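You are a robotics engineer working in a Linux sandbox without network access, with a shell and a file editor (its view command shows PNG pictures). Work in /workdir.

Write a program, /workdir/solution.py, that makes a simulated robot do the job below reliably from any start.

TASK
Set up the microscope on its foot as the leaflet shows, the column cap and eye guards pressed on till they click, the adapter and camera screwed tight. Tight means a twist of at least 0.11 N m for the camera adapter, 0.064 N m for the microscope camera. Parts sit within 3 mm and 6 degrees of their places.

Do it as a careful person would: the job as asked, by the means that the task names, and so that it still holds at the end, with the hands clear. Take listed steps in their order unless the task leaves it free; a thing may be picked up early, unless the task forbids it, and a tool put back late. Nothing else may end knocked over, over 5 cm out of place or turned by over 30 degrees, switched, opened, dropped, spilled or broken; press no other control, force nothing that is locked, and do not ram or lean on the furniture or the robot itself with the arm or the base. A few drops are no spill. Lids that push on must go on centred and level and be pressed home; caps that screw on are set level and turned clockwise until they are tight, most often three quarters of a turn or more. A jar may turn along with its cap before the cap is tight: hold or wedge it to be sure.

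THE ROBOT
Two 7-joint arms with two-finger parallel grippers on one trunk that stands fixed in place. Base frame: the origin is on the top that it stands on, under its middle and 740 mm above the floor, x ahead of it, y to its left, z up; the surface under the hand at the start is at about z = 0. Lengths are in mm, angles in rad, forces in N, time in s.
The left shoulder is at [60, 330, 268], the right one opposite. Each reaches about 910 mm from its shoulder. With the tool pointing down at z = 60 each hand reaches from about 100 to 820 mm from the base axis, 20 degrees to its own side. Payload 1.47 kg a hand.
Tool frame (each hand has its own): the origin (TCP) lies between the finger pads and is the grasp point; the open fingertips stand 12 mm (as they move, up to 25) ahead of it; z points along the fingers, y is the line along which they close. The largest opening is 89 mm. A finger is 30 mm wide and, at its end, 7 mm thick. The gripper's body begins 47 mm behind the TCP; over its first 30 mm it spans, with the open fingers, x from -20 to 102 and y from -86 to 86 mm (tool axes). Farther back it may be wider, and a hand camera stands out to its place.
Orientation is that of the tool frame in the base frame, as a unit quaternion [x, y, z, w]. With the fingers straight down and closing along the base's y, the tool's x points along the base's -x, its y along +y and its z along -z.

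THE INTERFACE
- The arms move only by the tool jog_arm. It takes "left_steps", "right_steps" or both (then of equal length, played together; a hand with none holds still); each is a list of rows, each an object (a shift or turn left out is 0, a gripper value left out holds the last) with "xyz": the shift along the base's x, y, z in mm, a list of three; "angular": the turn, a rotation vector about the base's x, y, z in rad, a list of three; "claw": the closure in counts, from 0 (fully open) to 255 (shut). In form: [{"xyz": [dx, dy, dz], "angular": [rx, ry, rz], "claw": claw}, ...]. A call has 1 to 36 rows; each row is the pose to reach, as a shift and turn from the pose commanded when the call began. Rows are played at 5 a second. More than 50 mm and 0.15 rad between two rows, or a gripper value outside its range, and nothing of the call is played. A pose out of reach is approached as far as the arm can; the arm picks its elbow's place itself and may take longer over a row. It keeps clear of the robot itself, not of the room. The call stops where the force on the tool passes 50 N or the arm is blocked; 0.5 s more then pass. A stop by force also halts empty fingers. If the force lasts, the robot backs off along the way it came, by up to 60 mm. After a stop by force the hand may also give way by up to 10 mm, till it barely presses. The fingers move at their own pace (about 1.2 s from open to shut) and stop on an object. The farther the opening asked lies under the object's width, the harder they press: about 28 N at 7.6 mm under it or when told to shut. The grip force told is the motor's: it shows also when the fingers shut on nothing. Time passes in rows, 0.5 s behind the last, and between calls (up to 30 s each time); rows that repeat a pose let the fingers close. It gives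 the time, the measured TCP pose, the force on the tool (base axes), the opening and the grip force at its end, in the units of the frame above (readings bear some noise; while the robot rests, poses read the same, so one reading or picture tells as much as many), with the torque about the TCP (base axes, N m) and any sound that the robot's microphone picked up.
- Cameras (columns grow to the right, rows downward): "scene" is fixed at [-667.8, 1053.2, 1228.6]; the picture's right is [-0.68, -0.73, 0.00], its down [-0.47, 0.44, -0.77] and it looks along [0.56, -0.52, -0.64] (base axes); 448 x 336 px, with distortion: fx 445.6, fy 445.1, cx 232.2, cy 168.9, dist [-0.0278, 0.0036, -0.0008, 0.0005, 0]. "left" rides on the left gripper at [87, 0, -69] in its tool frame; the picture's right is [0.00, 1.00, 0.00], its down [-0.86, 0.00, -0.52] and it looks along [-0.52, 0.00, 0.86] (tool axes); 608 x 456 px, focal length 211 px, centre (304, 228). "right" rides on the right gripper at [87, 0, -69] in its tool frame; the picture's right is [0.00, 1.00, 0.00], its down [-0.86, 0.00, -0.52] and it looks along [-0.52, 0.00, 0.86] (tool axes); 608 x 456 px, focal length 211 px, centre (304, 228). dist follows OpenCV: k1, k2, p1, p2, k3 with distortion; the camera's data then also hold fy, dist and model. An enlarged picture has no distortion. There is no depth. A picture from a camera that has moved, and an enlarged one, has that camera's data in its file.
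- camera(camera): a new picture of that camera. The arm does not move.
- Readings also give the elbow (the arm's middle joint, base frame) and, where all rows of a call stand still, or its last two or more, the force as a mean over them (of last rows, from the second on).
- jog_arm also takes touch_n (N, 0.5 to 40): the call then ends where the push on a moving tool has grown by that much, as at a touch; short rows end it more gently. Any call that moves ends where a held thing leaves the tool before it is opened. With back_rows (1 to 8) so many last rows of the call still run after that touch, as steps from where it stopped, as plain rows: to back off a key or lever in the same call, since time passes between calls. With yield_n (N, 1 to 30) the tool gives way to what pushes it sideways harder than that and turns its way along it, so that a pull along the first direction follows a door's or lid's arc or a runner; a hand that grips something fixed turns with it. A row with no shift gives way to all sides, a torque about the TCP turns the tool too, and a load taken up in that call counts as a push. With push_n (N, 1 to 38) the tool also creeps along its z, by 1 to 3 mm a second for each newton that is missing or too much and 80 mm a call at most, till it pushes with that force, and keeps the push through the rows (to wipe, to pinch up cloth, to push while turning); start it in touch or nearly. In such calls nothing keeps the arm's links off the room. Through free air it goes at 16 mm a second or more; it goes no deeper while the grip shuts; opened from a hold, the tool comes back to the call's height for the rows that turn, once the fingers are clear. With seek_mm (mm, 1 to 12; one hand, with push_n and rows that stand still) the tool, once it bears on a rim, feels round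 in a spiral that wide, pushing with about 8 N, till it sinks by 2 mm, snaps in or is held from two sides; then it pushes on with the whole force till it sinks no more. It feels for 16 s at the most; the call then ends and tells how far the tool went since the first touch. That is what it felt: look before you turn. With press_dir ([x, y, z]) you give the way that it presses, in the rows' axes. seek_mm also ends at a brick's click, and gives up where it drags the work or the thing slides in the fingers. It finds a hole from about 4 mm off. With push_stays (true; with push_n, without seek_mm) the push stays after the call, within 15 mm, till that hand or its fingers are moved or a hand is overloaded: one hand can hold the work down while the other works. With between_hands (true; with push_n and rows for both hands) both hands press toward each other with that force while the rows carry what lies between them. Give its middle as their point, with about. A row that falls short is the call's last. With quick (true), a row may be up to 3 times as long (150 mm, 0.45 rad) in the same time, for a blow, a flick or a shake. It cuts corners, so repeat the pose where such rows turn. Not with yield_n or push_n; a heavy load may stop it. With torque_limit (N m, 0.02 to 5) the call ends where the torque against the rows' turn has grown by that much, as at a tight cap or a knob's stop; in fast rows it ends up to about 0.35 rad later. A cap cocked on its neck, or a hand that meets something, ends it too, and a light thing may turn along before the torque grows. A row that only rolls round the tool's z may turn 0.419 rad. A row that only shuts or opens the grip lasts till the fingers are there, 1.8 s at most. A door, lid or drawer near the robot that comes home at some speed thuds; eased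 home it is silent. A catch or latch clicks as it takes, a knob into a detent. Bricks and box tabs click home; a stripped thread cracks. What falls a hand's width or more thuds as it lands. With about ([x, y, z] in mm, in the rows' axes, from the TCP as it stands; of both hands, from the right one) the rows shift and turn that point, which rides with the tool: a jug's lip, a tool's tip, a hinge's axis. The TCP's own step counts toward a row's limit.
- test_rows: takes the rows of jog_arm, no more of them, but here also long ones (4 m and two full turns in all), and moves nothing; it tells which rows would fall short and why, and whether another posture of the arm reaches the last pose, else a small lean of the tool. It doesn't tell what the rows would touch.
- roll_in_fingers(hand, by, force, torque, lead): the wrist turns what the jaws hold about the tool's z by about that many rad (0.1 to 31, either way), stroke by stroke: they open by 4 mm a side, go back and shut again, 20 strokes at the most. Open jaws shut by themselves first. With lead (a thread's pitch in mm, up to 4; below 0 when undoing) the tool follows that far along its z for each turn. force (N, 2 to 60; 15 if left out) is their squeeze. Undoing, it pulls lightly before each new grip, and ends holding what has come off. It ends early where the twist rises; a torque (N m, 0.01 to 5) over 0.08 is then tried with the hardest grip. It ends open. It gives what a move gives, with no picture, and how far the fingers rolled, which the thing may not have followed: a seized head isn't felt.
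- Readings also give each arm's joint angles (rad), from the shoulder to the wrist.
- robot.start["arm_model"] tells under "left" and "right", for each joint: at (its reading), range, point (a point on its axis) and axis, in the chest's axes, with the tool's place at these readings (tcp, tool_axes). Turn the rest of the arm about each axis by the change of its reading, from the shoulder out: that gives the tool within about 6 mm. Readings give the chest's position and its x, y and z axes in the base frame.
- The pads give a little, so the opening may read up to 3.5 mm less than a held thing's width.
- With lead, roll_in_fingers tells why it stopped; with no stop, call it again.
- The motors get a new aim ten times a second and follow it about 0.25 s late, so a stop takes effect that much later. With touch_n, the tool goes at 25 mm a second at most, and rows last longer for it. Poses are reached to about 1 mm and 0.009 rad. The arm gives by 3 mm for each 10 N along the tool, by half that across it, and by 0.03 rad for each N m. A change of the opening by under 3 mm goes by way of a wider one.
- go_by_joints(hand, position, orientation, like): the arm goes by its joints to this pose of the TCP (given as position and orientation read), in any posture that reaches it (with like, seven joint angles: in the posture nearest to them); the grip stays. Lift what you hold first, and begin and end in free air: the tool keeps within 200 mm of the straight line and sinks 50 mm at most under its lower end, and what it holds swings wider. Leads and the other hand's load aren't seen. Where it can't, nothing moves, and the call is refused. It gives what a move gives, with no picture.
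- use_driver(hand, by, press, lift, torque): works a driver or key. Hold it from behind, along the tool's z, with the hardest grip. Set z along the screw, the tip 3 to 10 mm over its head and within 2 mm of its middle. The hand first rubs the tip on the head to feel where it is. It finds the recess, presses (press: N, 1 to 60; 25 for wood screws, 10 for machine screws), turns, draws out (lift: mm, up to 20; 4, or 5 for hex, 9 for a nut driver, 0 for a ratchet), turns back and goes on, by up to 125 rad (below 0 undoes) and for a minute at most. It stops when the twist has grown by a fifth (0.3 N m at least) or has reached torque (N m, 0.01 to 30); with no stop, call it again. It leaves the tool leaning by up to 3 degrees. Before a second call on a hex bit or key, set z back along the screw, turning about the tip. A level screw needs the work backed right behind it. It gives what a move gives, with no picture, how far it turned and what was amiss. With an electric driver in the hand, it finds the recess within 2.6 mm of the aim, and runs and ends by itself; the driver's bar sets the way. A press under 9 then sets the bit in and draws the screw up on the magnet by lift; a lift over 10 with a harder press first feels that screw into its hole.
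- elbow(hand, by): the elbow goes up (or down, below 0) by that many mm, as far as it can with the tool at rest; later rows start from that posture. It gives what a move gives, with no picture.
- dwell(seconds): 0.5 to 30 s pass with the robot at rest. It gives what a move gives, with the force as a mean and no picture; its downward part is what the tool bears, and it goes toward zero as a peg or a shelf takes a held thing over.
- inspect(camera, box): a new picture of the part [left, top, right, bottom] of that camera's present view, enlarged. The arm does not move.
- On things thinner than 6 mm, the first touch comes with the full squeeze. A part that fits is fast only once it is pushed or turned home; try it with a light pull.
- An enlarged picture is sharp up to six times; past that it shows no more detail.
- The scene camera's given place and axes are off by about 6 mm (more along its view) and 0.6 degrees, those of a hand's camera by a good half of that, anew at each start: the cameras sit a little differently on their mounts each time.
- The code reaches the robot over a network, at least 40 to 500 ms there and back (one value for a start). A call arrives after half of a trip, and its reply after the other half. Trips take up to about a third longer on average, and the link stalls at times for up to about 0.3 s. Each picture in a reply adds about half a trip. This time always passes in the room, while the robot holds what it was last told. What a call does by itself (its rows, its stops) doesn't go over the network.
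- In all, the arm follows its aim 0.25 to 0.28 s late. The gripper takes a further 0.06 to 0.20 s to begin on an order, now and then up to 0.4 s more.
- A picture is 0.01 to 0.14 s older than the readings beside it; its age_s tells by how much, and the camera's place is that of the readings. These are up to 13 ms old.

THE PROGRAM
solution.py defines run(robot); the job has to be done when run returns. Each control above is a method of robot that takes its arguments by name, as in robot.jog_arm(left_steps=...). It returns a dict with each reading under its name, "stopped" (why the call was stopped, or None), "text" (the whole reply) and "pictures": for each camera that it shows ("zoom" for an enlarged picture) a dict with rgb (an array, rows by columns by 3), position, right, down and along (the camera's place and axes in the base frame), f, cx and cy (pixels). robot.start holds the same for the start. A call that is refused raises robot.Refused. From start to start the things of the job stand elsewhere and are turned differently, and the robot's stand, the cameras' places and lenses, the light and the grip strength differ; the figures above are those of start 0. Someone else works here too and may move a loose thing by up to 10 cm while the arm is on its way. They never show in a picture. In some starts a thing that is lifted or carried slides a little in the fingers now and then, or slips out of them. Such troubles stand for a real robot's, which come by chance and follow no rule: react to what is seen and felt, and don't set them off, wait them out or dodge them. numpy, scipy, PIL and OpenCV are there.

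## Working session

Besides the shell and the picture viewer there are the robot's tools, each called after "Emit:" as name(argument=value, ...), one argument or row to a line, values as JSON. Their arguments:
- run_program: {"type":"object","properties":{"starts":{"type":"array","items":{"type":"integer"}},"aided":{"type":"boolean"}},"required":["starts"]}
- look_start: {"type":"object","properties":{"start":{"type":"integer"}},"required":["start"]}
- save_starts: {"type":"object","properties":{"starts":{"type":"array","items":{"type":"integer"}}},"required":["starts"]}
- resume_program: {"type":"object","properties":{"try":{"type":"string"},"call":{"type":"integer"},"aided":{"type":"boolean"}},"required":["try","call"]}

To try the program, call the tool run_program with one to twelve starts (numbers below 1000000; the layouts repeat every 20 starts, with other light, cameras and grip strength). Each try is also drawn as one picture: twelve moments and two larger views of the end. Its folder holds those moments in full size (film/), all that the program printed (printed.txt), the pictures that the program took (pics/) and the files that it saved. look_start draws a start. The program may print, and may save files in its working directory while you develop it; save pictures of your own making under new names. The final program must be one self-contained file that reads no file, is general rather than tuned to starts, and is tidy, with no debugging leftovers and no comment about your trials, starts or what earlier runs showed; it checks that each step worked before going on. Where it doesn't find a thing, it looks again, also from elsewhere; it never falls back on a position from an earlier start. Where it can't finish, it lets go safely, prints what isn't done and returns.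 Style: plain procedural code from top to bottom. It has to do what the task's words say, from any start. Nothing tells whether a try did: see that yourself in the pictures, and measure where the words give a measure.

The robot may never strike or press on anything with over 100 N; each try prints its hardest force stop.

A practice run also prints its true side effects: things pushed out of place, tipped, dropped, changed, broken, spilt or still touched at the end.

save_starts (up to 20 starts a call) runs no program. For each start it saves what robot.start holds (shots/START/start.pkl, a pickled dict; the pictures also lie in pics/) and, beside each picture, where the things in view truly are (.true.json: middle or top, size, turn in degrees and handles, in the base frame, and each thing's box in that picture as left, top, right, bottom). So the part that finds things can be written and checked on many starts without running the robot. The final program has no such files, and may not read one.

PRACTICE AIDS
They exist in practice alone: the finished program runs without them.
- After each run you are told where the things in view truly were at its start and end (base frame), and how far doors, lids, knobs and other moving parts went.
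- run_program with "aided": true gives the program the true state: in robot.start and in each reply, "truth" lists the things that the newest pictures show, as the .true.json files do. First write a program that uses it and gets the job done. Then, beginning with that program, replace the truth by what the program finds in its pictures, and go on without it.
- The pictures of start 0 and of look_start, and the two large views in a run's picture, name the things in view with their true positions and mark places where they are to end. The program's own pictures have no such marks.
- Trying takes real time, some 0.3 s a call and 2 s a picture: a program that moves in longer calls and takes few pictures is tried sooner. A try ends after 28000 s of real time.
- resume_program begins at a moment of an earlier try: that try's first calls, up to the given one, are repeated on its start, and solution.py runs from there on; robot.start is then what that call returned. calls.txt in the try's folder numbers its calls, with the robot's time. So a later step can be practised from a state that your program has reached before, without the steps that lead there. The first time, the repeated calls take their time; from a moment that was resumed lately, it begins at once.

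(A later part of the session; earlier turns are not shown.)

```bash
cd /workdir && cat src/80_job.py; cat dev/hook.py dev/mk.sh dev/rec.py dev/pics.py dev/inv.py dev/inv2.py dev/cal.py dev/s6.py dev/data.py
```

```text
# ------------------------------------------------------------------ handling

def grip_to(robot, hand, gap):
    play(robot, hand, [measured(hand)], gap)


def holding(hand, thing):
    return 'held' in thing and -4 < readings[hand + '_finger_gap'] - thing['width'] < 3


def forget(thing):
    things[:] = [other for other in things if other is not thing]


def let_go(robot, hand, thing, way):
    """Opens the fingers a little and draws the hand back by way."""
    grip_to(robot, hand, min(89, max(thing['width'], readings[hand + '_finger_gap']) + 10))
    thing.pop('held', None)
    goal = shifted(measured(hand), way)
    play(robot, hand, line(measured(hand), goal, 15) + [goal])


def take(robot, plan):
    """Looks at a part from just above it, grips it and lifts it. True if the hand holds it."""
    hand, thing = plan['hand'], plan['thing']
    kind, way, gap = thing['kind'], way_out(thing), min(89, plan['width'] + SPARE)
    thing.update(pose=plan['start'], width=plan['width'])
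    tool = thing['pose'] @ plan['tool']
    if not travel(robot, hand, shifted(tool, way), gap):
        failures.append((hand, tool))
        return False
    settle(robot, hand, shifted(tool, way), 3)
    if 'way' not in thing:
        pose, support = hunt_resting(look(robot, hand, bounds(kind, thing['pose'], 3)), thing)
        note('seen', kind, pose, support, apart(pose, thing['pose']))
        if support < SEEN:
            forget(thing)
            search(robot, kind, centre_of(thing), hand)
            return False
        if SYMMETRY[kind] > 4:
            pose = pose @ frame(yaw=-np.degrees(turn_of(inv(thing['pose']) @ pose)[2]))
        thing['pose'], (distance, angle) = pose, apart(pose, thing['pose'])
        if distance > 6 or angle > 10:
            return False
    tool = thing['pose'] @ plan['tool']
    above = shifted(tool, way)
    if play(robot, hand, line(measured(hand), above) + line(above, tool, 5), touch_n=6):
        settle(robot, hand, tool, 1.2)
        grip_to(robot, hand, 0)
        thing['held'] = inv(measured(hand)) @ thing['pose']
        thing['held'][1, 3] = inv(plan['tool'])[1, 3]
        note('gripped', measured(hand)[:3, 3] - tool[:3, 3], readings[hand + '_finger_gap'], readings[hand + '_grasp_force'], np.array(readings[hand + '_ft_force']))
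        if holding(hand, thing):
            play(robot, hand, line(tool, shifted(tool, thing.pop('way', [0, 0, 30])), 10))
        if holding(hand, thing):
            return True
    note('MISSED', kind, readings['stopped'], measured(hand)[:3, 3] - tool[:3, 3], readings[hand + '_finger_gap'])
    failures.append((hand, tool))
    let_go(robot, hand, thing, (above - measured(hand))[:3, 3])
    thing.pop('way', None)
    return False


def set_down(robot, hand, thing, pose):
    """Stands a held part on the table in a pose, feeling for the table. True if it did."""
    if not travel(robot, hand, shifted(pose, [0, 0, 35]) @ inv(thing['held']), load=thing):
        failures.append((hand, pose @ inv(thing['held'])))
        return False
    play(robot, hand, [measured(hand)])
    measure_held(look(robot, hand, bounds(thing['kind'], measured(hand) @ thing['held'], 6)), thing)
    above, below = (shifted(pose, [0, 0, z]) @ inv(thing['held']) for z in (20, -4))
    play(robot, hand, line(measured(hand), above, 8) + line(above, below, 2.5), touch_n=4)
    note('set down', thing['kind'], measured(hand) @ thing['held'], said())
    if not holding(hand, thing):
        return False
    thing['pose'] = pose
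    let_go(robot, hand, thing, [0, 0, 50])
    return True


def put_aside(robot, hand, thing):
    """Stands a held part on a free spot, in whichever turn suits the hand."""
    for place in free_spots(thing):
        if holding(hand, thing):
            poses = upright_at(thing['kind'], place)
            _, k = best_stance(hand, poses @ inv(thing['held']), thing['width'] + 10, np.array([0, 0, 40.]),
                               [other for other in things if other is not thing], 12)
            if k is not None:
                set_down(robot, hand, thing, poses[k])


def press(robot, hand, axis, force, **options):
    """Pushes against an axis' direction. True if a click was heard."""
    play(robot, hand, [measured(hand)] * 7, push_n=force, press_dir=(-axis).tolist(), **options)
    return clicked()


def clicked():
    return 'snap' in readings.pop('heard', '')


def screw_on(robot, hand, thing, step):
    """Turns a held part clockwise in strokes. True once it has twice in a row resisted with the step's torque."""
    key, resisted = hand + " joints allow a turn about the tool's z of", False
    for _ in range(14):
        start = measured(hand)
        part = start @ thing['held']
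        angles = np.arange(0.05, 0.8, 0.05) if resisted else np.arange(0.08, min(np.pi, readings[key][0] - 0.3), 0.08)
        rows = [part @ frame(yaw=-np.degrees(angle)) @ inv(thing['held']) for angle in angles]
        play(robot, hand, rows, push_n=5, torque_limit=step['torque'])
        note('turned', apart(start, measured(hand))[1], measured(hand), np.array(readings[hand + '_wrist_torque']), np.array(readings[hand + '_ft_force']), readings[key], said())
        stopped = 'torque' in (readings['stopped'] or '')
        if stopped and resisted:
            return True
        resisted = stopped
        grip_to(robot, hand, 72)
        part = measured(hand) @ thing['held']
        angles = np.arange(0, min(np.pi * (readings[key][0] < 3.5), -readings[key][1] - 0.3) // (np.pi / 2) * 90 + 1, 7.5)
        play(robot, hand, [part @ frame(yaw=angle) @ inv(thing['held']) for angle in angles])
        grip_to(robot, hand, 0)
        if not holding(hand, thing):
            break
    return False


def insert(robot, hand, thing, step):
    """Lowers a held part into its seat, feels for the way in if need be and presses it home. True if it is."""
    seat = seat_of(step)
    axis, home = seat[:3, 2], seat @ inv(thing['held'])

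    def to_go(tag=None):
        off = carry(inv(seat), (measured(hand) @ thing['held'])[:3, 3])
        if tag:
            note(tag, off, np.array(readings[hand + '_ft_force']) @ seat[:3, :3], np.array(readings[hand + '_wrist_torque']) @ seat[:3, :3], readings[hand + '_finger_gap'], said())
        return off[2] - step.get('short', 0)

    start, entered, stop = (shifted(home, axis * z) for z in (step['depth'] + 3.5, step['depth'] - 5, step.get('short', -3)))
    play(robot, hand, line(measured(hand), start, 6))
    settle(robot, hand, start, 0.7)
    to_go('aligned')
    readings.pop('heard', None)
    play(robot, hand, line(start, entered, 1.5) + line(entered, stop, 5), touch_n=5)
    click = clicked()
    to_go('touch')
    left = np.inf
    while holding(hand, thing) and 1.2 < to_go() < left - 1:
        left = to_go()
        click |= press(robot, hand, axis, 8)
        to_go('push')
    if holding(hand, thing) and to_go() > 1.5 + step.get('thread', 0) and step['depth'] > 3 and not click:
        click |= press(robot, hand, axis, step['force'], seek_mm=3)
        to_go('seek')
    for force in (step['force'], step['force'] + 6) if 'click' in step else ():
        if holding(hand, thing) and not click:
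            click = press(robot, hand, axis, force)
            to_go('press')
    if not holding(hand, thing):
        return False
    if 'click' in step:
        return click
    if 'torque' in step:
        return to_go() < step['thread'] + 1.5
    if to_go() > 1.5:
        view = look(robot, hand, bounds(thing['kind'], measured(hand) @ thing['held'], 6))
        measure_held(view, thing)
    return -3 < to_go() < 1.5


def put(robot, hand, thing, step):
    """Brings a held part to its place on the part that bears it, and fits it. True if that worked."""
    lift = frame(z=step['depth'] + HOVER)
    if travel(robot, hand, seat_of(step) @ lift @ inv(thing['held']), load=thing):
        for _ in range(3):
            play(robot, hand, [measured(hand)])
            thing['pose'] = measured(hand) @ thing['held']
            mouth = carry(seat_of(step) @ lift, corners(thing['kind']) * [1.4, 1.4, 0] - [0, 0, 30])
            view = look(robot, hand, np.vstack([bounds(thing['kind'], thing['pose'], 3), mouth]))
            if not (holding(hand, thing) and measure_held(view, thing) and measure_fitted(view, built[step['on']])):
                break
            if insert(robot, hand, thing, step):
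                return True
            if not holding(hand, thing):
                break
            rise = step['depth'] + HOVER - (inv(seat_of(step)) @ measured(hand) @ thing['held'])[2, 3]
            play(robot, hand, line(measured(hand), shifted(measured(hand), seat_of(step)[:3, 2] * rise), 5))
    return False


def in_place(thing, seat, slack):
    off = inv(seat) @ thing['pose']
    point = middle(thing['kind'])
    angle = np.degrees(np.arccos(min(off[2, 2], 1))) if SYMMETRY[thing['kind']] > 2 else apart(seat, thing['pose'])[1]
    return norm(carry(off, point) - point) < slack and angle < 2 * slack


def do_step(robot, step):
    """Fits the part of one step, trying again as things turn out. True if it sits in its place."""
    kind, bearer = step['kind'], built[step['on']]
    failures.clear()
    for _ in range(10):
        if not loose(kind) and not search(robot, kind, centre_of(built[0])):
            return False
        plan = plan_step(step)
        note('PLAN', kind, plan['cost'], plan.get('hand'), plan.get('tool'), plan.get('relay') and (plan['thing']['kind'], plan['end']))
        if 'hand' not in plan:
            return False
        if not take(robot, plan):
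            continue
        hand, thing = plan['hand'], plan['thing']
        fitted = set_down(robot, hand, thing, plan['end']) if plan.get('relay') else put(robot, hand, thing, step)
        if not fitted and holding(hand, thing):
            failures.append((hand, plan['end'] @ plan['tool']))
            put_aside(robot, hand, thing)
        if 'held' not in thing:
            continue
        last = measured(hand) @ thing['held']
        tight = fitted and 'torque' in step and screw_on(robot, hand, thing, step)
        note('RELEASE' if fitted else 'LOST', last, readings[hand + '_finger_gap'], said())
        let_go(robot, hand, thing, seat_of(step)[:3, 2] * 55 if fitted else [0, 0, 55])
        if not plan.get('relay') and norm((last - seat_of(step))[:2, 3]) < 60:
            thing['pose'] = seat_of(step)
            view = look(robot, hand, np.vstack([bounds(kind, thing['pose'], 8), bounds(kind, last)]))
            measure_fitted(view, bearer)
            thing['pose'] = seat_of(step)
            seen = measure_seated(view, thing, step, seat_of(step))
            fast = tight if 'torque' in step else fitted and 'click' in step
            plain = 'torque' not in step and 'click' not in step
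            if fast or plain and (in_place(thing, seat_of(step), 4 if fitted else 2.5) if seen else False):
                thing['on'] = bearer
                built.append(thing)
                return True
            if fitted and 'torque' in step:
                return False
            if seen:
                continue
        forget(thing)
        search(robot, thing['kind'], last[:3, 3], hand)
    return False


# ------------------------------------------------------------------ the job

# The leaflet's steps: each part, the number of the step whose part bears it, its seat on that part,
# how far before the seat the two first meet, and the push that brings it home.
STEPS = [{'kind': 'clamp', 'on': 0, 'seat': frame(0, -15, 18), 'depth': 2, 'force': 10},
         {'kind': 'board', 'on': 1, 'seat': frame(z=12.5), 'depth': 2.5, 'force': 5},
         {'kind': 'lamp', 'on': 0, 'seat': frame(-64, -15, 18), 'depth': 13.3, 'force': 15},
         {'kind': 'lamp', 'on': 0, 'seat': frame(64, -15, 18, 180), 'depth': 13.3, 'force': 15},
         {'kind': 'column', 'on': 0, 'seat': frame(0, 80, 18), 'depth': 60, 'force': 15},
         {'kind': 'sleeve', 'on': 5, 'seat': frame(z=60), 'depth': 134, 'force': 10, 'short': 48},
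         {'kind': 'bracket', 'on': 5, 'seat': frame(z=96), 'depth': 98, 'force': 15},
         {'kind': 'cap', 'on': 5, 'seat': frame(z=186), 'depth': 8, 'force': 20, 'click': True},
         {'kind': 'zoom', 'on': 7, 'seat': frame(0, -95, -11.7), 'depth': 30, 'force': 12},
         {'kind': 'head', 'on': 9, 'seat': frame(z=83), 'depth': 13, 'force': 12},
         {'kind': 'eyepiece', 'on': 10, 'seat': TUBES[0] @ frame(z=-20), 'depth': 20, 'force': 12},
         {'kind': 'eyepiece', 'on': 10, 'seat': TUBES[1] @ frame(z=-20), 'depth': 20, 'force': 12},
         {'kind': 'guard', 'on': 11, 'seat': frame(z=44), 'depth': 5, 'force': 16, 'click': True},
         {'kind': 'guard', 'on': 12, 'seat': frame(z=44), 'depth': 5, 'force': 16, 'click': True},
         {'kind': 'adapter', 'on': 10, 'seat': frame(0, 22.4, 50), 'depth': 5, 'force': 8, 'thread': 3, 'torque': 0.15},
         {'kind': 'camera', 'on': 15, 'seat': frame(z=27.4), 'depth': 7.1, 'force': 8, 'thread': 3, 'torque': 0.09}]


def clear_hands(robot):
    """Puts down whatever a hand still holds, and parks both."""
    for hand in sorted(HANDS, key=parked):
        for thing in loose():
            if holding(hand, thing):
                put_aside(robot, hand, thing)
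        if not parked(hand):
            travel(robot, hand, parking(hand))


def run(robot):
    readings.update(robot.start)
    mounts.update(left=MOUNT, right=MOUNT)
    if get_to_know(robot):
        for kind in filter(wanted, SHAPES):
            search(robot, kind, centre_of(built[0]))
        while len(built) <= len(STEPS) and do_step(robot, STEPS[len(built) - 1]):
            pass
        clear_hands(robot)
    undone = ['foot'] * (not built) + [step['kind'] for step in STEPS[max(0, len(built) - 1):]]
    print('Not done: ' + ', '.join(undone) if undone else 'The microscope is set up.')

# ---- dev hook
import pickle as _pk, time as _tm, traceback as _tb, resource as _rs
class _Rec:
    def __init__(s, robot):
        s._r = robot; s.start = robot.start; s.Refused = robot.Refused; s.n = 0
        s.f = open('calls.pkl', 'wb'); _pk.dump(('start', {}, s._pack(robot.start)), s.f)
    def _pack(s, r):
        r = dict(r)
        if r.get('pictures'):
            r['pictures'] = {k: {**p, 'rgb': cv2.imencode('.png', p['rgb'])[1]} for k, p in r['pictures'].items()}
        return r
    def __getattr__(s, name):
        def call(**k):
            s.n += 1
            try: r = getattr(s._r, name)(**k)
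            except s.Refused as e:
                _pk.dump((name, k, ('refused', str(e))), s.f); s.f.flush(); note('REFUSED', name, e); raise
            _pk.dump((name, k, s._pack(r)), s.f); s.f.flush()
            return r
        return call
_log = []; _rec = []
def note(*a):
    def f(x):
        if isinstance(x, np.ndarray) and x.shape == (4, 4):
            return str(np.round(x[:3, 3], 1).tolist()) + str(np.round(Rotation.from_matrix(x[:3, :3]).as_euler('ZYX', degrees=True), 1).tolist())
        if isinstance(x, (np.ndarray, float, np.floating)): return str(np.round(np.asarray(x, float), 2).tolist())
        if isinstance(x, (tuple, list)): return '(' + ' '.join(map(f, x)) + ')'
        return str(x)
    _log[0].write('%d t%.0f ' % (_rec[0].n if _rec else 0, readings.get('time', 0)) + ' '.join(map(f, a)) + '\n'); _log[0].flush()
def said():
    return ' | '.join(l for l in readings['text'].split('\n') if not l.startswith(('time', 'left', 'right', 'chest')))[:300]
_run = run
def run(robot):
    _log[:] = [open('log.txt', 'w')]; _rec[:] = [_Rec(robot)]; t = _tm.time(); c = _tm.process_time()
    try: _run(_rec[0])
    except Exception: note(_tb.format_exc()); print(_tb.format_exc()[-600:])
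    note('END real %.0f cpu %.0f rss %d' % (_tm.time() - t, _tm.process_time() - c, _rs.getrusage(0).ru_maxrss // 1024))
import copy as _cp, os as _os
_do_step = do_step
def do_step(robot, step):
    _pk.dump(dict(things=things, built=built, room=room, mounts=mounts, table_tints=table_tints,
                  f={h: robot.start['pictures'][h]['f'] for h in HANDS}), open('state_%d.pkl' % robot.n, 'wb'))
    note('STEP', len(built), step['kind'], _tm.strftime('%H:%M:%S'), 'cpu %.0f rss %d' % (_tm.process_time(), _rs.getrusage(0).ru_maxrss // 1024))
    ok = _do_step(robot, step)
    return ok and len(built) < globals().get('STOP', 99)
if globals().get('STATE'):
    def get_to_know(robot):
        s = _pk.load(open(STATE, 'rb'))
        things[:] = s['things']; built[:] = s['built']; room.update(s['room']); mounts.update(s['mounts']); table_tints.update(s['table_tints'])
        robot.start['pictures'] = {h: {'f': s['f'][h]} for h in HANDS}
        return True
#!/bin/bash
# mk.sh [state file] [stop at len(built)] [extra.py]
cd /workdir; { cat src/*.py; [ -n "$1" ] && echo "STATE = '/workdir/$1'"; [ -n "$2" ] && echo "STOP = $2"; [ -n "$3" ] && cat $3; cat dev/hook.py; } > solution.py; python -m py_compile solution.py && python -m pyflakes solution.py 2>/dev/null | head
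import pickle,cv2,numpy as np
def load(path):
    out=[]; f=open(path+'/calls.pkl','rb')
    while True:
        try: n,k,r=pickle.load(f)
        except EOFError: break
        if isinstance(r,dict) and r.get('pictures'):
            for p in r['pictures'].values(): p['rgb']=cv2.imdecode(p['rgb'],1)
        out.append((n,k,r))
    return out
import sys; sys.path.insert(0,'/workdir/dev')
from rec import load
import numpy as np,cv2,functools
ims=[]; L=functools.cache(load)
for a in sys.argv[1:]:
    if not a.isdigit(): run='/workdir/runs/'+a; continue
    p=list(L(run)[int(a)][2]['pictures'].values())[0]; im=cv2.resize(p['rgb'],(608,456)); im=np.uint8(255*(im/255.)**0.7)[...,::-1].copy()
    cv2.putText(im,run[-2:]+':'+a,(5,20),0,0.7,(0,255,255),2); ims.append(im)
n=3 if len(ims)>4 or len(ims)==3 else min(2,len(ims))
while len(ims)%n: ims.append(0*ims[0])
cv2.imwrite('/workdir/v/a.png',np.vstack([np.hstack(ims[i:i+n]) for i in range(0,len(ims),n)]))
from data import *
import time,resource
def replay_views(d):
    C=load(d); rd=dict(C[0][2]); V=[]
    for n,k,r in C[1:]:
        if n=='inspect' and isinstance(r,dict):
            h=k['camera']; readings.update(rd); V.append(view_of(h,r['pictures']['zoom'],rd[h+'_position'],rd[h+'_finger_gap']))
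        elif isinstance(r,dict): rd.update(r)
    return V,true_things(C)
def rss(): return resource.getrusage(resource.RUSAGE_SELF).ru_maxrss//1024
if __name__=='__main__':
    V,tr=replay_views(sys.argv[1]); print(len(V),rss()); S=V[:8]
    def T(name,f):
        t=time.time(); c=time.process_time(); r=f(); print(name,'%.1f real %.1f cpu'%(time.time()-t,time.process_time()-c),rss(),'MB',flush=True); return r
    for h in HANDS:
        mounts[h]=MOUNT; T('tint',lambda:learn_table_tint(h,[v for v in S if v['hand']==h]))
    T('table',lambda:find_table(S)); R=room['table']
    sp=T('spot foot',lambda:spot(S,'foot',np.eye(4),R)); pose,s=T('fit',lambda:fit_resting(S,'foot',sp[0][1],7,calibrate=True))
    things[:]=[{'kind':'foot','pose':pose,'on':None}]
    T('clutter',lambda:map_clutter(S))
    pose,s=T('cal',lambda:fit_resting(V[8:],'foot',pose,7,calibrate=True))
    import cProfile,pstats
    pr=cProfile.Profile(); pr.enable()
    T('stock',lambda:take_stock(S,list(GRIPS),R)); pr.disable()
    pstats.Stats(pr).sort_stats('cumtime').print_stats(18)
from inv import *
def prepare(d):
    V,tr=replay_views(d); S=V[:8]; things.clear(); built.clear()
    import rec; C=rec.load(d); nv=[k for n,k,r in C if n=='inspect']
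    for h in HANDS:
        mounts[h]=MOUNT; learn_table_tint(h,[v for v in S if v['hand']==h])
    find_table(S); R=room['table']
    sp=spot(S,'foot',np.eye(4),R); pose,s=fit_resting(S,'foot',sp[0][1],7,calibrate=True)
    near=V[8:14]
    pose=max(turned(pose,2),key=lambda p:fit_resting(near,'foot',p,7)[1])
    pose,s=fit_resting(near,'foot',pose,7,calibrate=True)
    pose,s=fit_resting(near+S,'foot',pose,3,calibrate=True)
    things[:]=[{'kind':'foot','pose':pose,'on':None}]
    return S,tr,R
if __name__=='__main__':
  for d in sys.argv[1:]:
    t=time.time(); S,tr,R=prepare(d)
    take_stock(S,0.58,[0]); print('   2nd',[k for k in SHAPES if wanted(k)]); take_stock(S,0.42,[0,-20,20,-40,40]); o=[]
    for th in things:
        kind,T=th['kind'],th['pose']
        e=[(0,0)]*(kind=='camera')+[(norm(carry(T,middle(kind))-carry(U,middle(kind))),apart(T,U)[1]) for k,U in tr if k==kind]
        dist,ang=min(e) if e else (99,0); sy=360/SYMMETRY[kind]; ang=min(ang%sy,sy-ang%sy)
        o.append(kind[:3]+'%.2f'%fit_resting(S,kind,T,2)[1]+('' if dist<5 and ang<8 else '!(%d,%d;%d,%d)'%(*T[:2,3],dist,ang)))
    p,s=hunt_resting(S[0],things[1])
    print(d[-2:],R,'%.0fs %dMB'%(time.time()-t,rss()),'MISSING',[k for k in SHAPES if wanted(k)],' '.join(o),flush=True)
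from inv import *
def ms(): return [np.round(np.r_[(inv(MOUNT)@mounts[h])[:3,3],np.degrees(turn_of(inv(MOUNT)@mounts[h]))],1).tolist() for h in HANDS]
if __name__=='__main__':
  for d in sys.argv[1:]:
    V,tr=replay_views(d); S=V[:8]; near=V[8:14]; things.clear()
    for h in HANDS:
        mounts[h]=MOUNT; learn_table_tint(h,[v for v in S if v['hand']==h])
    find_table(S); R=room['table']
    sp=spot(S,'foot',np.eye(4),R); print([(round(s,2),np.round(p[:2,3])) for s,p in sp[:2]])
    pose,s=fit_resting(S,'foot',sp[0][1],7,calibrate=True); print(np.round(pose[:2,3],1),s,ms())
    print([round(fit_resting([v],'foot',pose,1)[1],2) for v in S+near])
    pose=max(turned(pose,2),key=lambda p:fit_resting(near,'foot',p,7)[1])
    pose,s=fit_resting(near,'foot',pose,7,calibrate=True); print(np.round(pose[:2,3],1),s,ms())
    pose,s=fit_resting(near+S,'foot',pose,3,calibrate=True); print(np.round(pose[:2,3],1),s,ms())
    print([round(fit_resting([v],'foot',pose,1)[1],2) for v in S+near])
from data import *
import time
def note(*a): pass
L=pickle.load(open('dev/layouts.pkl','rb'))
readings.update(pickle.load(open('shots/0/start.pkl','rb')))
for n in range(int(sys.argv[1]),int(sys.argv[2])):
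    tr=true_things([(0,0,{'truth':L[n]})]); things[:]=[dict(kind=k,pose=T) for k,T in tr]
    bx=([T[0,3] for k,T in tr if k=='board']+[272])[0]
    room['table']=np.array([-50,bx+471,-750,750]); room['clutter']=np.zeros(GRID.shape[:2])
    built[:]=[t for t in things if t['kind']=='foot']; built[0]['on']=None; t=time.time(); o=[]
    for step in STEPS:
        parent=built[step['on']]
        if not loose(step['kind']):
            thing=dict(kind=step['kind']); things.append(thing); o.append(step['kind'][:3]+'?')
        else:
            for k in range(4):
                plan=plan_step(step); thing=plan.get('thing',loose(step['kind'])[0])
                o.append(('R:' if plan.get('relay') else '')+thing['kind'][:3]+('%.1f%s%.0f'%(plan['cost'],plan['hand'][0],np.degrees(np.arccos(-plan['tool'][2,2]))) if 'hand' in plan else 'XXX'))
                if not plan.get('relay'): break
                thing['pose']=plan['end']
        thing['pose']=parent['pose']@step['seat']; thing['on']=parent; built.append(thing)
    print(n,' '.join(o),'%.0fs'%(time.time()-t),flush=True)
import sys,glob,pickle; sys.path.insert(0,'/workdir/dev')
from rec import load
from sheet import sheet
for f in sorted(glob.glob('/workdir/src/*.py')): exec(compile(open(f).read(),f,'exec'))
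NAMES={'microscope foot':'foot','board clamp':'clamp','practice board':'board','spot lamp':'lamp','microscope column':'column','spacer sleeve':'sleeve','focus bracket':'bracket','column cap':'cap','zoom body':'zoom','prism head':'head','microscope eyepiece':'eyepiece','eye guard':'guard','camera adapter':'adapter','microscope camera':'camera'}
OFF={'lamp':(-7.5,0),'bracket':(0,53.7),'head':(0,4.9)}
def true_things(C):
    d={}
    for n,k,r in C:
        if isinstance(r,dict):
            for t in r.get('truth',[]):
                if t['name'] in NAMES:
                    kind=NAMES[t['name']]; c=t['centre']
                    if not any(kk==kind and np.hypot(cc[0]-c[0],cc[1]-c[1])<5 for kk,cc in d):
                        d[kind,tuple(c)]=frame(c[0],c[1],12 if kind=='board' else 0,t['yaw'])@frame(*OFF.get(kind,(0,0)))
    return [(k[0],T) for k,T in d.items()]
def survey_data(path):
    C=load(path); rd=dict(C[0][2]); pics=[]
    for n,k,r in C[1:]:
        if n in('camera','inspect'):
            pics.append((k['camera'],list(r['pictures'].values())[0],dict(rd)))
        elif isinstance(r,dict): rd.update(r)
    return C[0][2],pics,true_things(C)
```

```bash
cd /workdir && ls runs | tail -30; ls runs/019_start41; for s in 41 42; do echo == $s; sed -n '/STEP 15/,$p' runs/019_start$s/log.txt | cut -c1-260; done
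```

```text
015_start14
015_start17
015_start18
015_start4
016_start18
017_start18
018_start40
018_start41
018_start42
018_start43
018_start44
018_start45
018_start46
018_start47
018_start48
018_start49
018_start50
018_start51
019_start40
019_start41
019_start42
019_start43
019_start44
019_start45
019_start46
019_start47
019_start48
019_start49
019_start50
019_start51
calls.pkl
calls.txt
film
film.png
log.txt
pics
printed.txt
solution.py
state_105.pkl
state_220.pkl
state_236.pkl
state_257.pkl
state_327.pkl
state_348.pkl
state_369.pkl
state_389.pkl
state_405.pkl
state_424.pkl
state_443.pkl
state_463.pkl
state_48.pkl
state_524.pkl
state_65.pkl
state_84.pkl
== 41
463 t1190 STEP 15 adapter 20:55:45 cpu 286 rss 215
463 t1190 PLAN adapter 0.92 right [-0.0, -0.0, 36.3][-90.0, 0.0, 180.0] None
464 t1193 elbow right [0.45, -0.19, 0.9, 2.01, -0.52, 1.22, 0.11] [19.3, -299.8, 560.0]
466 t1201 travel right [259.6, -374.9, 111.3][-49.7, -0.0, 180.0] True None [-0.79, -1.12, 0.4] [-0.22, -0.9, -0.01, 3.08, -0.01, 0.96, 0.65]
467 t1201 seen adapter [260.6, -374.3, -0.0][44.8, -0.0, 0.0] 0.8 (1.13 4.5)
470 t1209 gripped [-1.16, 0.41, 0.72] 31.7 27.8 [-0.3, 0.3, 0.2]
474 t1222 travel right [371.7, 46.5, 289.6][170.0, 1.0, -179.5] True None [-0.47, -0.99, 0.82] [1.29, 0.03, -0.41, 1.83, -0.01, 1.28, -2.08]
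476 t1223   held adapter [2.2, -0.3, -1.6][-0.0, -1.3, 0.1] 0.88
476 t1223   measured zoom [0.0, -0.0, 0.0][0.0, 0.0, -0.0] 0.0
476 t1223   measured head [0.7, 0.3, -0.6][-0.1, -0.1, 0.4] 0.91
478 t1227 aligned [-0.15, 0.05, 8.34] [0.46, -0.34, -0.59] [0.03, -0.02, 0.0] 31.7 
479 t1229 touch [-0.06, -0.78, 2.46] [-0.33, -0.47, -0.19] [0.05, 0.06, 0.03] 31.7 stopped in row 6 (right hand): the force on the tool changed by as much as was asked; the commanded pose now lies on the row's line, as far along as the tool got
480 t1231 push [-1.05, -0.6, 2.47] [3.93, -2.29, 6.54] [-0.03, -0.09, 0.01] 31.7 
482 t1240 turned 178.97 [368.5, 45.4, 272.1][-9.2, -2.7, 179.6] [0.06, -0.11, 0.02] [3.1, -2.0, 4.4] (1.92 -4.01) 
488 t1260 turned 178.53 [367.5, 47.4, 271.7][-8.0, -2.5, 179.9] [0.19, 0.14, 0.01] [-3.5, 1.8, 4.4] (1.92 -4.01) 
494 t1279 turned 178.86 [368.0, 47.3, 271.0][-7.1, -3.1, 180.0] [-0.08, -0.05, 0.02] [3.1, -1.2, 5.6] (1.92 -4.01) 
500 t1299 turned 178.98 [367.7, 48.6, 270.7][-6.5, -3.0, 179.8] [-0.12, 0.05, 0.0] [-1.7, 0.3, 4.6] (1.92 -4.01) 
506 t1318 turned 179.1 [367.9, 47.2, 270.3][-5.7, -3.6, 179.6] [0.02, -0.06, 0.03] [3.6, -1.2, 5.1] (1.92 -4.01) 
512 t1338 turned 178.64 [367.7, 48.6, 269.8][-4.3, -2.8, 179.3] [0.11, 0.19, 0.15] [-3.4, 0.4, 6.1] (1.92 -4.01) 
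517 t1350 turned 2.42 [373.5, 48.7, 269.9][173.1, 0.0, -179.3] [0.05, -0.01, 0.0] [0.9, -0.8, 0.6] (5.06 -0.87) stopped in row 2 (right hand): the torque grew by the amount asked; the commanded pose is now the measured one
521 t1355 turned 2.52 [373.1, 48.3, 269.9][170.6, 0.2, -179.4] [0.03, 0.02, -0.04] [-0.1, 0.3, 0.1] (5.06 -0.87) stopped in row 3 (right hand): the torque grew by the amount asked; the commanded pose is now the measured one
521 t1355 RELEASE [371.1, 46.5, 237.6][-100.1, -0.3, 1.4] 31.5 stopped in row 3 (right hand): the torque grew by the amount asked; the commanded pose is now the measured one
524 t1358   measured zoom [0.0, -0.0, 0.0][0.0, 0.0, -0.0] 0.0
524 t1358   measured head [-1.0, -0.5, 0.4][3.1, -0.1, -0.4] 0.93
524 t1358   seated adapter [0.0, -0.9, -0.4][-0.1, 0.4, -0.0] 0.89
524 t1358 STEP 16 camera 21:02:15 cpu 290 rss 215
524 t1358 PLAN camera 0.28 left [-0.0, -0.0, 39.0][-0.0, 0.0, 180.0] None
530 t1383 travel left [240.5, -262.9, 114.0][47.5, 0.0, -180.0] True None [0.5, 0.84, 1.82] [1.04, 0.64, 0.3, 1.51, -0.21, 1.03, 2.23]
531 t1383 seen camera [241.1, -263.0, -0.0][47.8, 0.0, 0.0] 0.92 (0.6 0.28)
534 t1391 gripped [-0.3, 0.07, 0.02] 46.0 27.3 [-0.2, 0.5, -0.4]
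537 t1401 travel left [369.2, 48.5, 320.4][-96.8, 0.1, -179.0] True None [1.16, 0.95, 0.96] [0.51, -0.23, 0.21, 2.01, 0.04, 1.34, -0.99]
539 t1402   held camera [1.3, 0.4, 0.4][-0.2, -2.5, -0.1] 0.87
539 t1402   measured head [-0.3, 0.4, -0.0][0.2, 0.3, 0.0] 0.81
539 t1402   measured adapter [0.5, 0.8, 0.1][-1.1, -0.4, 0.3] 0.75
543 t1408 aligned [0.06, 0.61, 10.65] [0.24, -0.28, -0.49] [0.01, -0.04, -0.02] 46.0 
544 t1410 touch [-0.53, 0.17, 2.53] [0.06, 1.0, -0.92] [-0.02, 0.07, -0.02] 46.0 stopped in row 8 (left hand): the force on the tool changed by as much as was asked; the commanded pose now lies on the row's line, as far along as the tool got
545 t1413 push [0.52, 0.44, 2.53] [-0.24, -2.14, 9.35] [-0.15, 0.24, 0.0] 46.0 
547 t1418 turned 100.72 [371.7, 46.8, 303.9][161.4, -0.8, 179.9] [-0.08, 0.23, 0.0] [-1.3, 1.8, 4.2] (0.35 -5.93) 
553 t1439 turned 178.59 [372.3, 46.3, 303.0][162.8, -0.8, 179.9] [0.07, 0.32, -0.01] [-1.6, 0.9, 5.4] (0.35 -5.93) 
559 t1459 turned 178.71 [373.1, 46.2, 301.8][163.9, -1.5, -179.7] [0.27, 0.27, -0.02] [-2.9, 1.4, 3.9] (0.35 -6.28) 
565 t1480 turned 178.46 [372.7, 45.9, 302.2][165.1, -1.2, -179.5] [0.3, 0.1, 0.01] [1.7, -0.9, 4.4] (0.35 -5.76) 
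571 t1500 turned 178.6 [372.4, 45.6, 301.4][166.2, -1.4, -179.9] [0.37, 0.19, 0.03] [-2.6, 2.5, 6.2] (0.35 -5.76) 
577 t1520 turned 178.84 [372.8, 45.2, 301.5][167.3, -1.5, -179.9] [-0.15, 0.03, -0.01] [-1.4, 0.1, 4.7] (0.35 -5.76) 
582 t1536 turned 77.19 [371.2, 47.1, 302.3][-89.9, -2.4, -179.1] [-0.02, -0.01, -0.03] [-0.4, 0.2, 0.1] (2.27 -4.71) stopped in row 18 (left hand): the torque grew by the amount asked; the commanded pose is now the measured one
587 t1547 turned 2.35 [370.7, 44.0, 301.5][87.8, -2.3, 179.2] [0.02, 0.04, -0.07] [0.1, 0.1, 0.5] (5.24 -0.87) stopped in row 3 (left hand): the torque grew by the amount asked; the commanded pose is now the measured one
587 t1547 RELEASE [371.6, 47.2, 265.0][-98.0, 0.1, 1.3] 46.0 stopped in row 3 (left hand): the torque grew by the amount asked; the commanded pose is now the measured one
590 t1551   measured head [1.7, 0.4, 0.2][-1.2, 0.1, 0.1] 0.85
590 t1551   measured adapter [-1.4, -0.2, 0.1][-0.1, -0.2, -0.1] 0.8
590 t1551   seated camera [0.3, 0.1, 0.3][6.8, 1.6, -0.7] 0.95
592 t1559 travel left [240.0, 620.0, 340.0][90.0, 0.0, -180.0] True None [-0.3, -0.4, -2.1] [-0.46, -0.52, -0.42, 2.16, -0.21, 1.46, 0.77]
592 t1559 END real 2820 cpu 295 rss 215
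== 42
505 t1196 STEP 15 adapter 20:54:56 cpu 156 rss 223
505 t1196 PLAN adapter 0.46 right [-0.0, -0.0, 36.3][-75.0, 0.0, 180.0] None
507 t1205 travel right [336.8, -409.4, 111.3][-34.3, 0.0, 180.0] True None [2.79, -3.92, 0.01] [0.11, -0.46, -0.43, 2.81, -0.27, 0.78, 0.51]
509 t1206 seen adapter [337.0, -409.5, -0.0][37.1, -0.0, -0.0] 0.83 (0.25 3.62)
512 t1213 gripped [0.17, 0.37, -0.4] 31.1 22.6 [-0.5, 1.0, 0.5]
515 t1221 travel right [177.4, -120.1, 289.0][-62.3, 0.9, -179.7] True None [-0.1, 1.14, 0.43] [0.29, -1.01, 0.48, 2.52, 0.42, 1.57, 1.64]
517 t1222   held adapter [1.2, -0.3, -1.3][-0.4, -0.3, 0.2] 0.87
517 t1222   measured zoom [0.0, 0.0, 0.0][0.0, 0.0, 0.0] 0.0
517 t1222   measured head [-0.0, 0.0, -1.0][-0.1, -0.0, 0.2] 0.88
521 t1227 aligned [0.26, -0.59, 9.0] [-0.49, -0.81, 0.12] [0.05, 0.02, -0.0] 31.1 
522 t1229 touch [0.21, -0.33, 2.19] [0.07, -1.05, -0.37] [-0.04, 0.05, -0.03] 31.1 stopped in row 6 (right hand): the force on the tool changed by as much as was asked; the commanded pose now lies on the row's line, as far along as the tool got
523 t1231 push [0.38, -0.33, 2.09] [-0.71, -2.73, 7.87] [-0.1, 0.16, 0.01] 31.1 
525 t1237 turned 100.68 [178.9, -119.3, 271.7][-163.1, -0.7, 179.0] [-0.17, -0.08, 0.03] [-1.6, -1.8, 5.0] (0.35 -6.28) 
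531 t1257 turned 178.49 [178.7, -120.2, 271.6][-161.9, -0.7, 178.8] [0.04, 0.02, 0.01] [-0.8, -0.7, 3.8] (0.35 -6.28) 
537 t1277 turned 178.62 [178.4, -120.7, 271.1][-160.7, -0.4, 178.9] [0.01, 0.07, 0.03] [-2.4, 1.4, 2.7] (0.35 -6.28) 
543 t1296 turned 178.51 [179.0, -120.7, 268.8][-159.4, -1.1, 178.8] [-0.09, -0.07, 0.03] [-0.4, -1.0, 6.8] (0.35 -6.28) 
549 t1316 turned 178.61 [179.1, -120.3, 267.7][-157.8, -1.0, 178.3] [-0.25, -0.07, 0.02] [-0.7, -0.6, 6.0] (0.35 -6.28) 
555 t1336 turned 178.38 [179.2, -120.1, 267.8][-156.1, -0.7, 178.2] [-0.28, -0.06, 0.02] [-2.6, -2.3, 5.5] (0.35 -6.28) 
560 t1352 turned 77.79 [176.8, -120.0, 268.6][-54.0, 0.8, -179.2] [-0.01, -0.03, -0.01] [-1.4, -0.2, 1.3] (2.27 -6.28) stopped in row 18 (right hand): the torque grew by the amount asked; the commanded pose is now the measured one
565 t1363 turned 3.64 [178.3, -122.1, 270.9][122.1, -2.1, 179.6] [-0.05, 0.03, -0.04] [-0.1, 0.4, 0.5] (5.24 -3.32) stopped in row 3 (right hand): the torque grew by the amount asked; the commanded pose is now the measured one
565 t1363 RELEASE [177.5, -119.4, 237.3][13.3, 0.0, 1.2] 31.2 stopped in row 3 (right hand): the torque grew by the amount asked; the commanded pose is now the measured one
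568 t1366   measured zoom [1.4, -0.1, 0.3][-1.8, 0.7, -0.5] 0.91
568 t1366   measured head [-3.0, -1.3, 0.0][1.0, -0.8, 0.3] 0.89
568 t1366   seated adapter [-0.0, 0.2, -0.7][-1.7, 0.1, -0.0] 0.9
568 t1366 STEP 16 camera 21:01:46 cpu 161 rss 223
568 t1366 PLAN camera 0.29 left [-0.0, -0.0, 39.0][-90.0, 0.0, 180.0] None
573 t1390 travel left [380.5, -251.3, 114.0][-56.5, 0.0, -180.0] True None [0.08, -3.87, -2.17] [0.86, 0.84, 0.34, 1.18, -0.27, 1.17, 0.22]
575 t1392 seen camera [380.9, -252.2, -0.0][33.8, -0.0, -0.0] 0.92 (0.98 0.36)
578 t1400 gripped [0.12, 0.14, 0.73] 45.9 23.1 [-0.5, -0.4, -0.5]
580 t1406 travel left [176.8, -121.4, 321.0][-79.3, 1.3, -179.8] True None [0.19, -0.99, 0.36] [0.8, -0.03, 0.51, 1.8, 0.01, 1.39, -0.08]
582 t1407   held camera [1.1, 0.2, 0.4][-0.4, -2.7, -0.1] 0.87
582 t1407   measured head [0.6, -0.7, -0.1][-0.1, -0.0, -0.0] 0.93
582 t1407   measured adapter [-0.0, -1.0, 0.3][-0.1, 0.3, 0.2] 0.86
584 t1411 aligned [0.21, 0.72, 10.52] [0.01, -0.03, -1.1] [0.01, -0.0, 0.0] 45.9 
585 t1413 touch [-0.05, -0.89, 5.66] [0.15, 0.29, 0.39] [0.02, 0.02, -0.0] 45.9 stopped in row 8 (left hand): the force on the tool changed by as much as was asked; the commanded pose now lies on the row's line, as far along as the tool got
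586 t1415 push [-0.64, 0.17, 2.42] [-0.24, 1.43, 7.17] [0.22, 0.06, -0.02] 45.9 
587 t1418 push [-0.64, 0.17, 2.32] [-0.06, 0.66, 6.09] [0.28, 0.07, -0.02] 45.9 
589 t1426 turned 151.36 [178.3, -123.2, 304.7][128.3, -3.6, 180.0] [0.22, -0.17, 0.0] [0.8, 1.2, 4.5] (0.18 -5.76) 
595 t1446 turned 178.9 [178.6, -123.3, 303.8][129.2, -4.1, -179.7] [0.22, -0.12, 0.05] [-1.2, 3.4, 3.7] (0.18 -5.76) 
601 t1466 turned 178.41 [178.9, -123.6, 304.2][130.8, -3.5, 179.7] [-0.11, 0.14, 0.0] [-2.0, 2.7, 5.2] (0.35 -5.76) 
607 t1485 turned 178.96 [178.7, -123.5, 304.3][131.8, -3.1, 179.6] [0.04, 0.17, 0.03] [-1.1, 3.6, 5.7] (0.35 -5.58) 
613 t1506 turned 178.65 [177.8, -123.0, 303.8][133.2, -2.6, -179.9] [0.17, 0.17, -0.02] [-1.1, 4.3, 5.5] (0.35 -5.58) 
619 t1526 turned 178.67 [177.9, -123.0, 303.9][134.3, -2.4, -179.6] [0.26, 0.1, 0.03] [0.6, 0.8, 6.4] (0.35 -5.58) 
624 t1538 turned 23.08 [176.4, -121.2, 303.6][-69.0, -2.6, -179.5] [0.0, 0.03, -0.03] [-0.7, 1.4, 0.8] (3.14 -2.97) stopped in row 6 (left hand): the torque grew by the amount asked; the commanded pose is now the measured one
628 t1547 turned 2.21 [175.4, -122.8, 303.0][18.9, -2.3, -179.5] [0.01, 0.02, -0.05] [-0.1, 0.9, -1.1] (4.71 -1.4) stopped in row 3 (left hand): the torque grew by the amount asked; the commanded pose is now the measured one
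628 t1547 RELEASE [177.0, -121.7, 264.7][9.9, 0.4, 1.1] 46.1 stopped in row 3 (left hand): the torque grew by the amount asked; the commanded pose is now the measured one
631 t1550   measured head [-0.4, -0.1, 0.1][1.3, -0.0, 0.1] 0.86
631 t1550   measured adapter [0.8, 0.7, -0.1][0.0, -0.0, 0.0] 0.8
631 t1550   seated camera [-0.2, 0.4, 0.6][6.9, -1.5, 0.1] 0.95
632 t1554 elbow left [0.58, -0.03, 0.74, 1.69, -0.02, 1.48, 1.66] [67.8, 281.6, 563.7]
634 t1562 travel left [240.0, 620.0, 340.0][90.0, 0.0, -180.0] True None [-0.7, -1.5, -3.0] [-0.39, -0.54, -0.47, 2.17, -0.24, 1.47, 0.8]
634 t1562 END real 2752 cpu 166 rss 223
```

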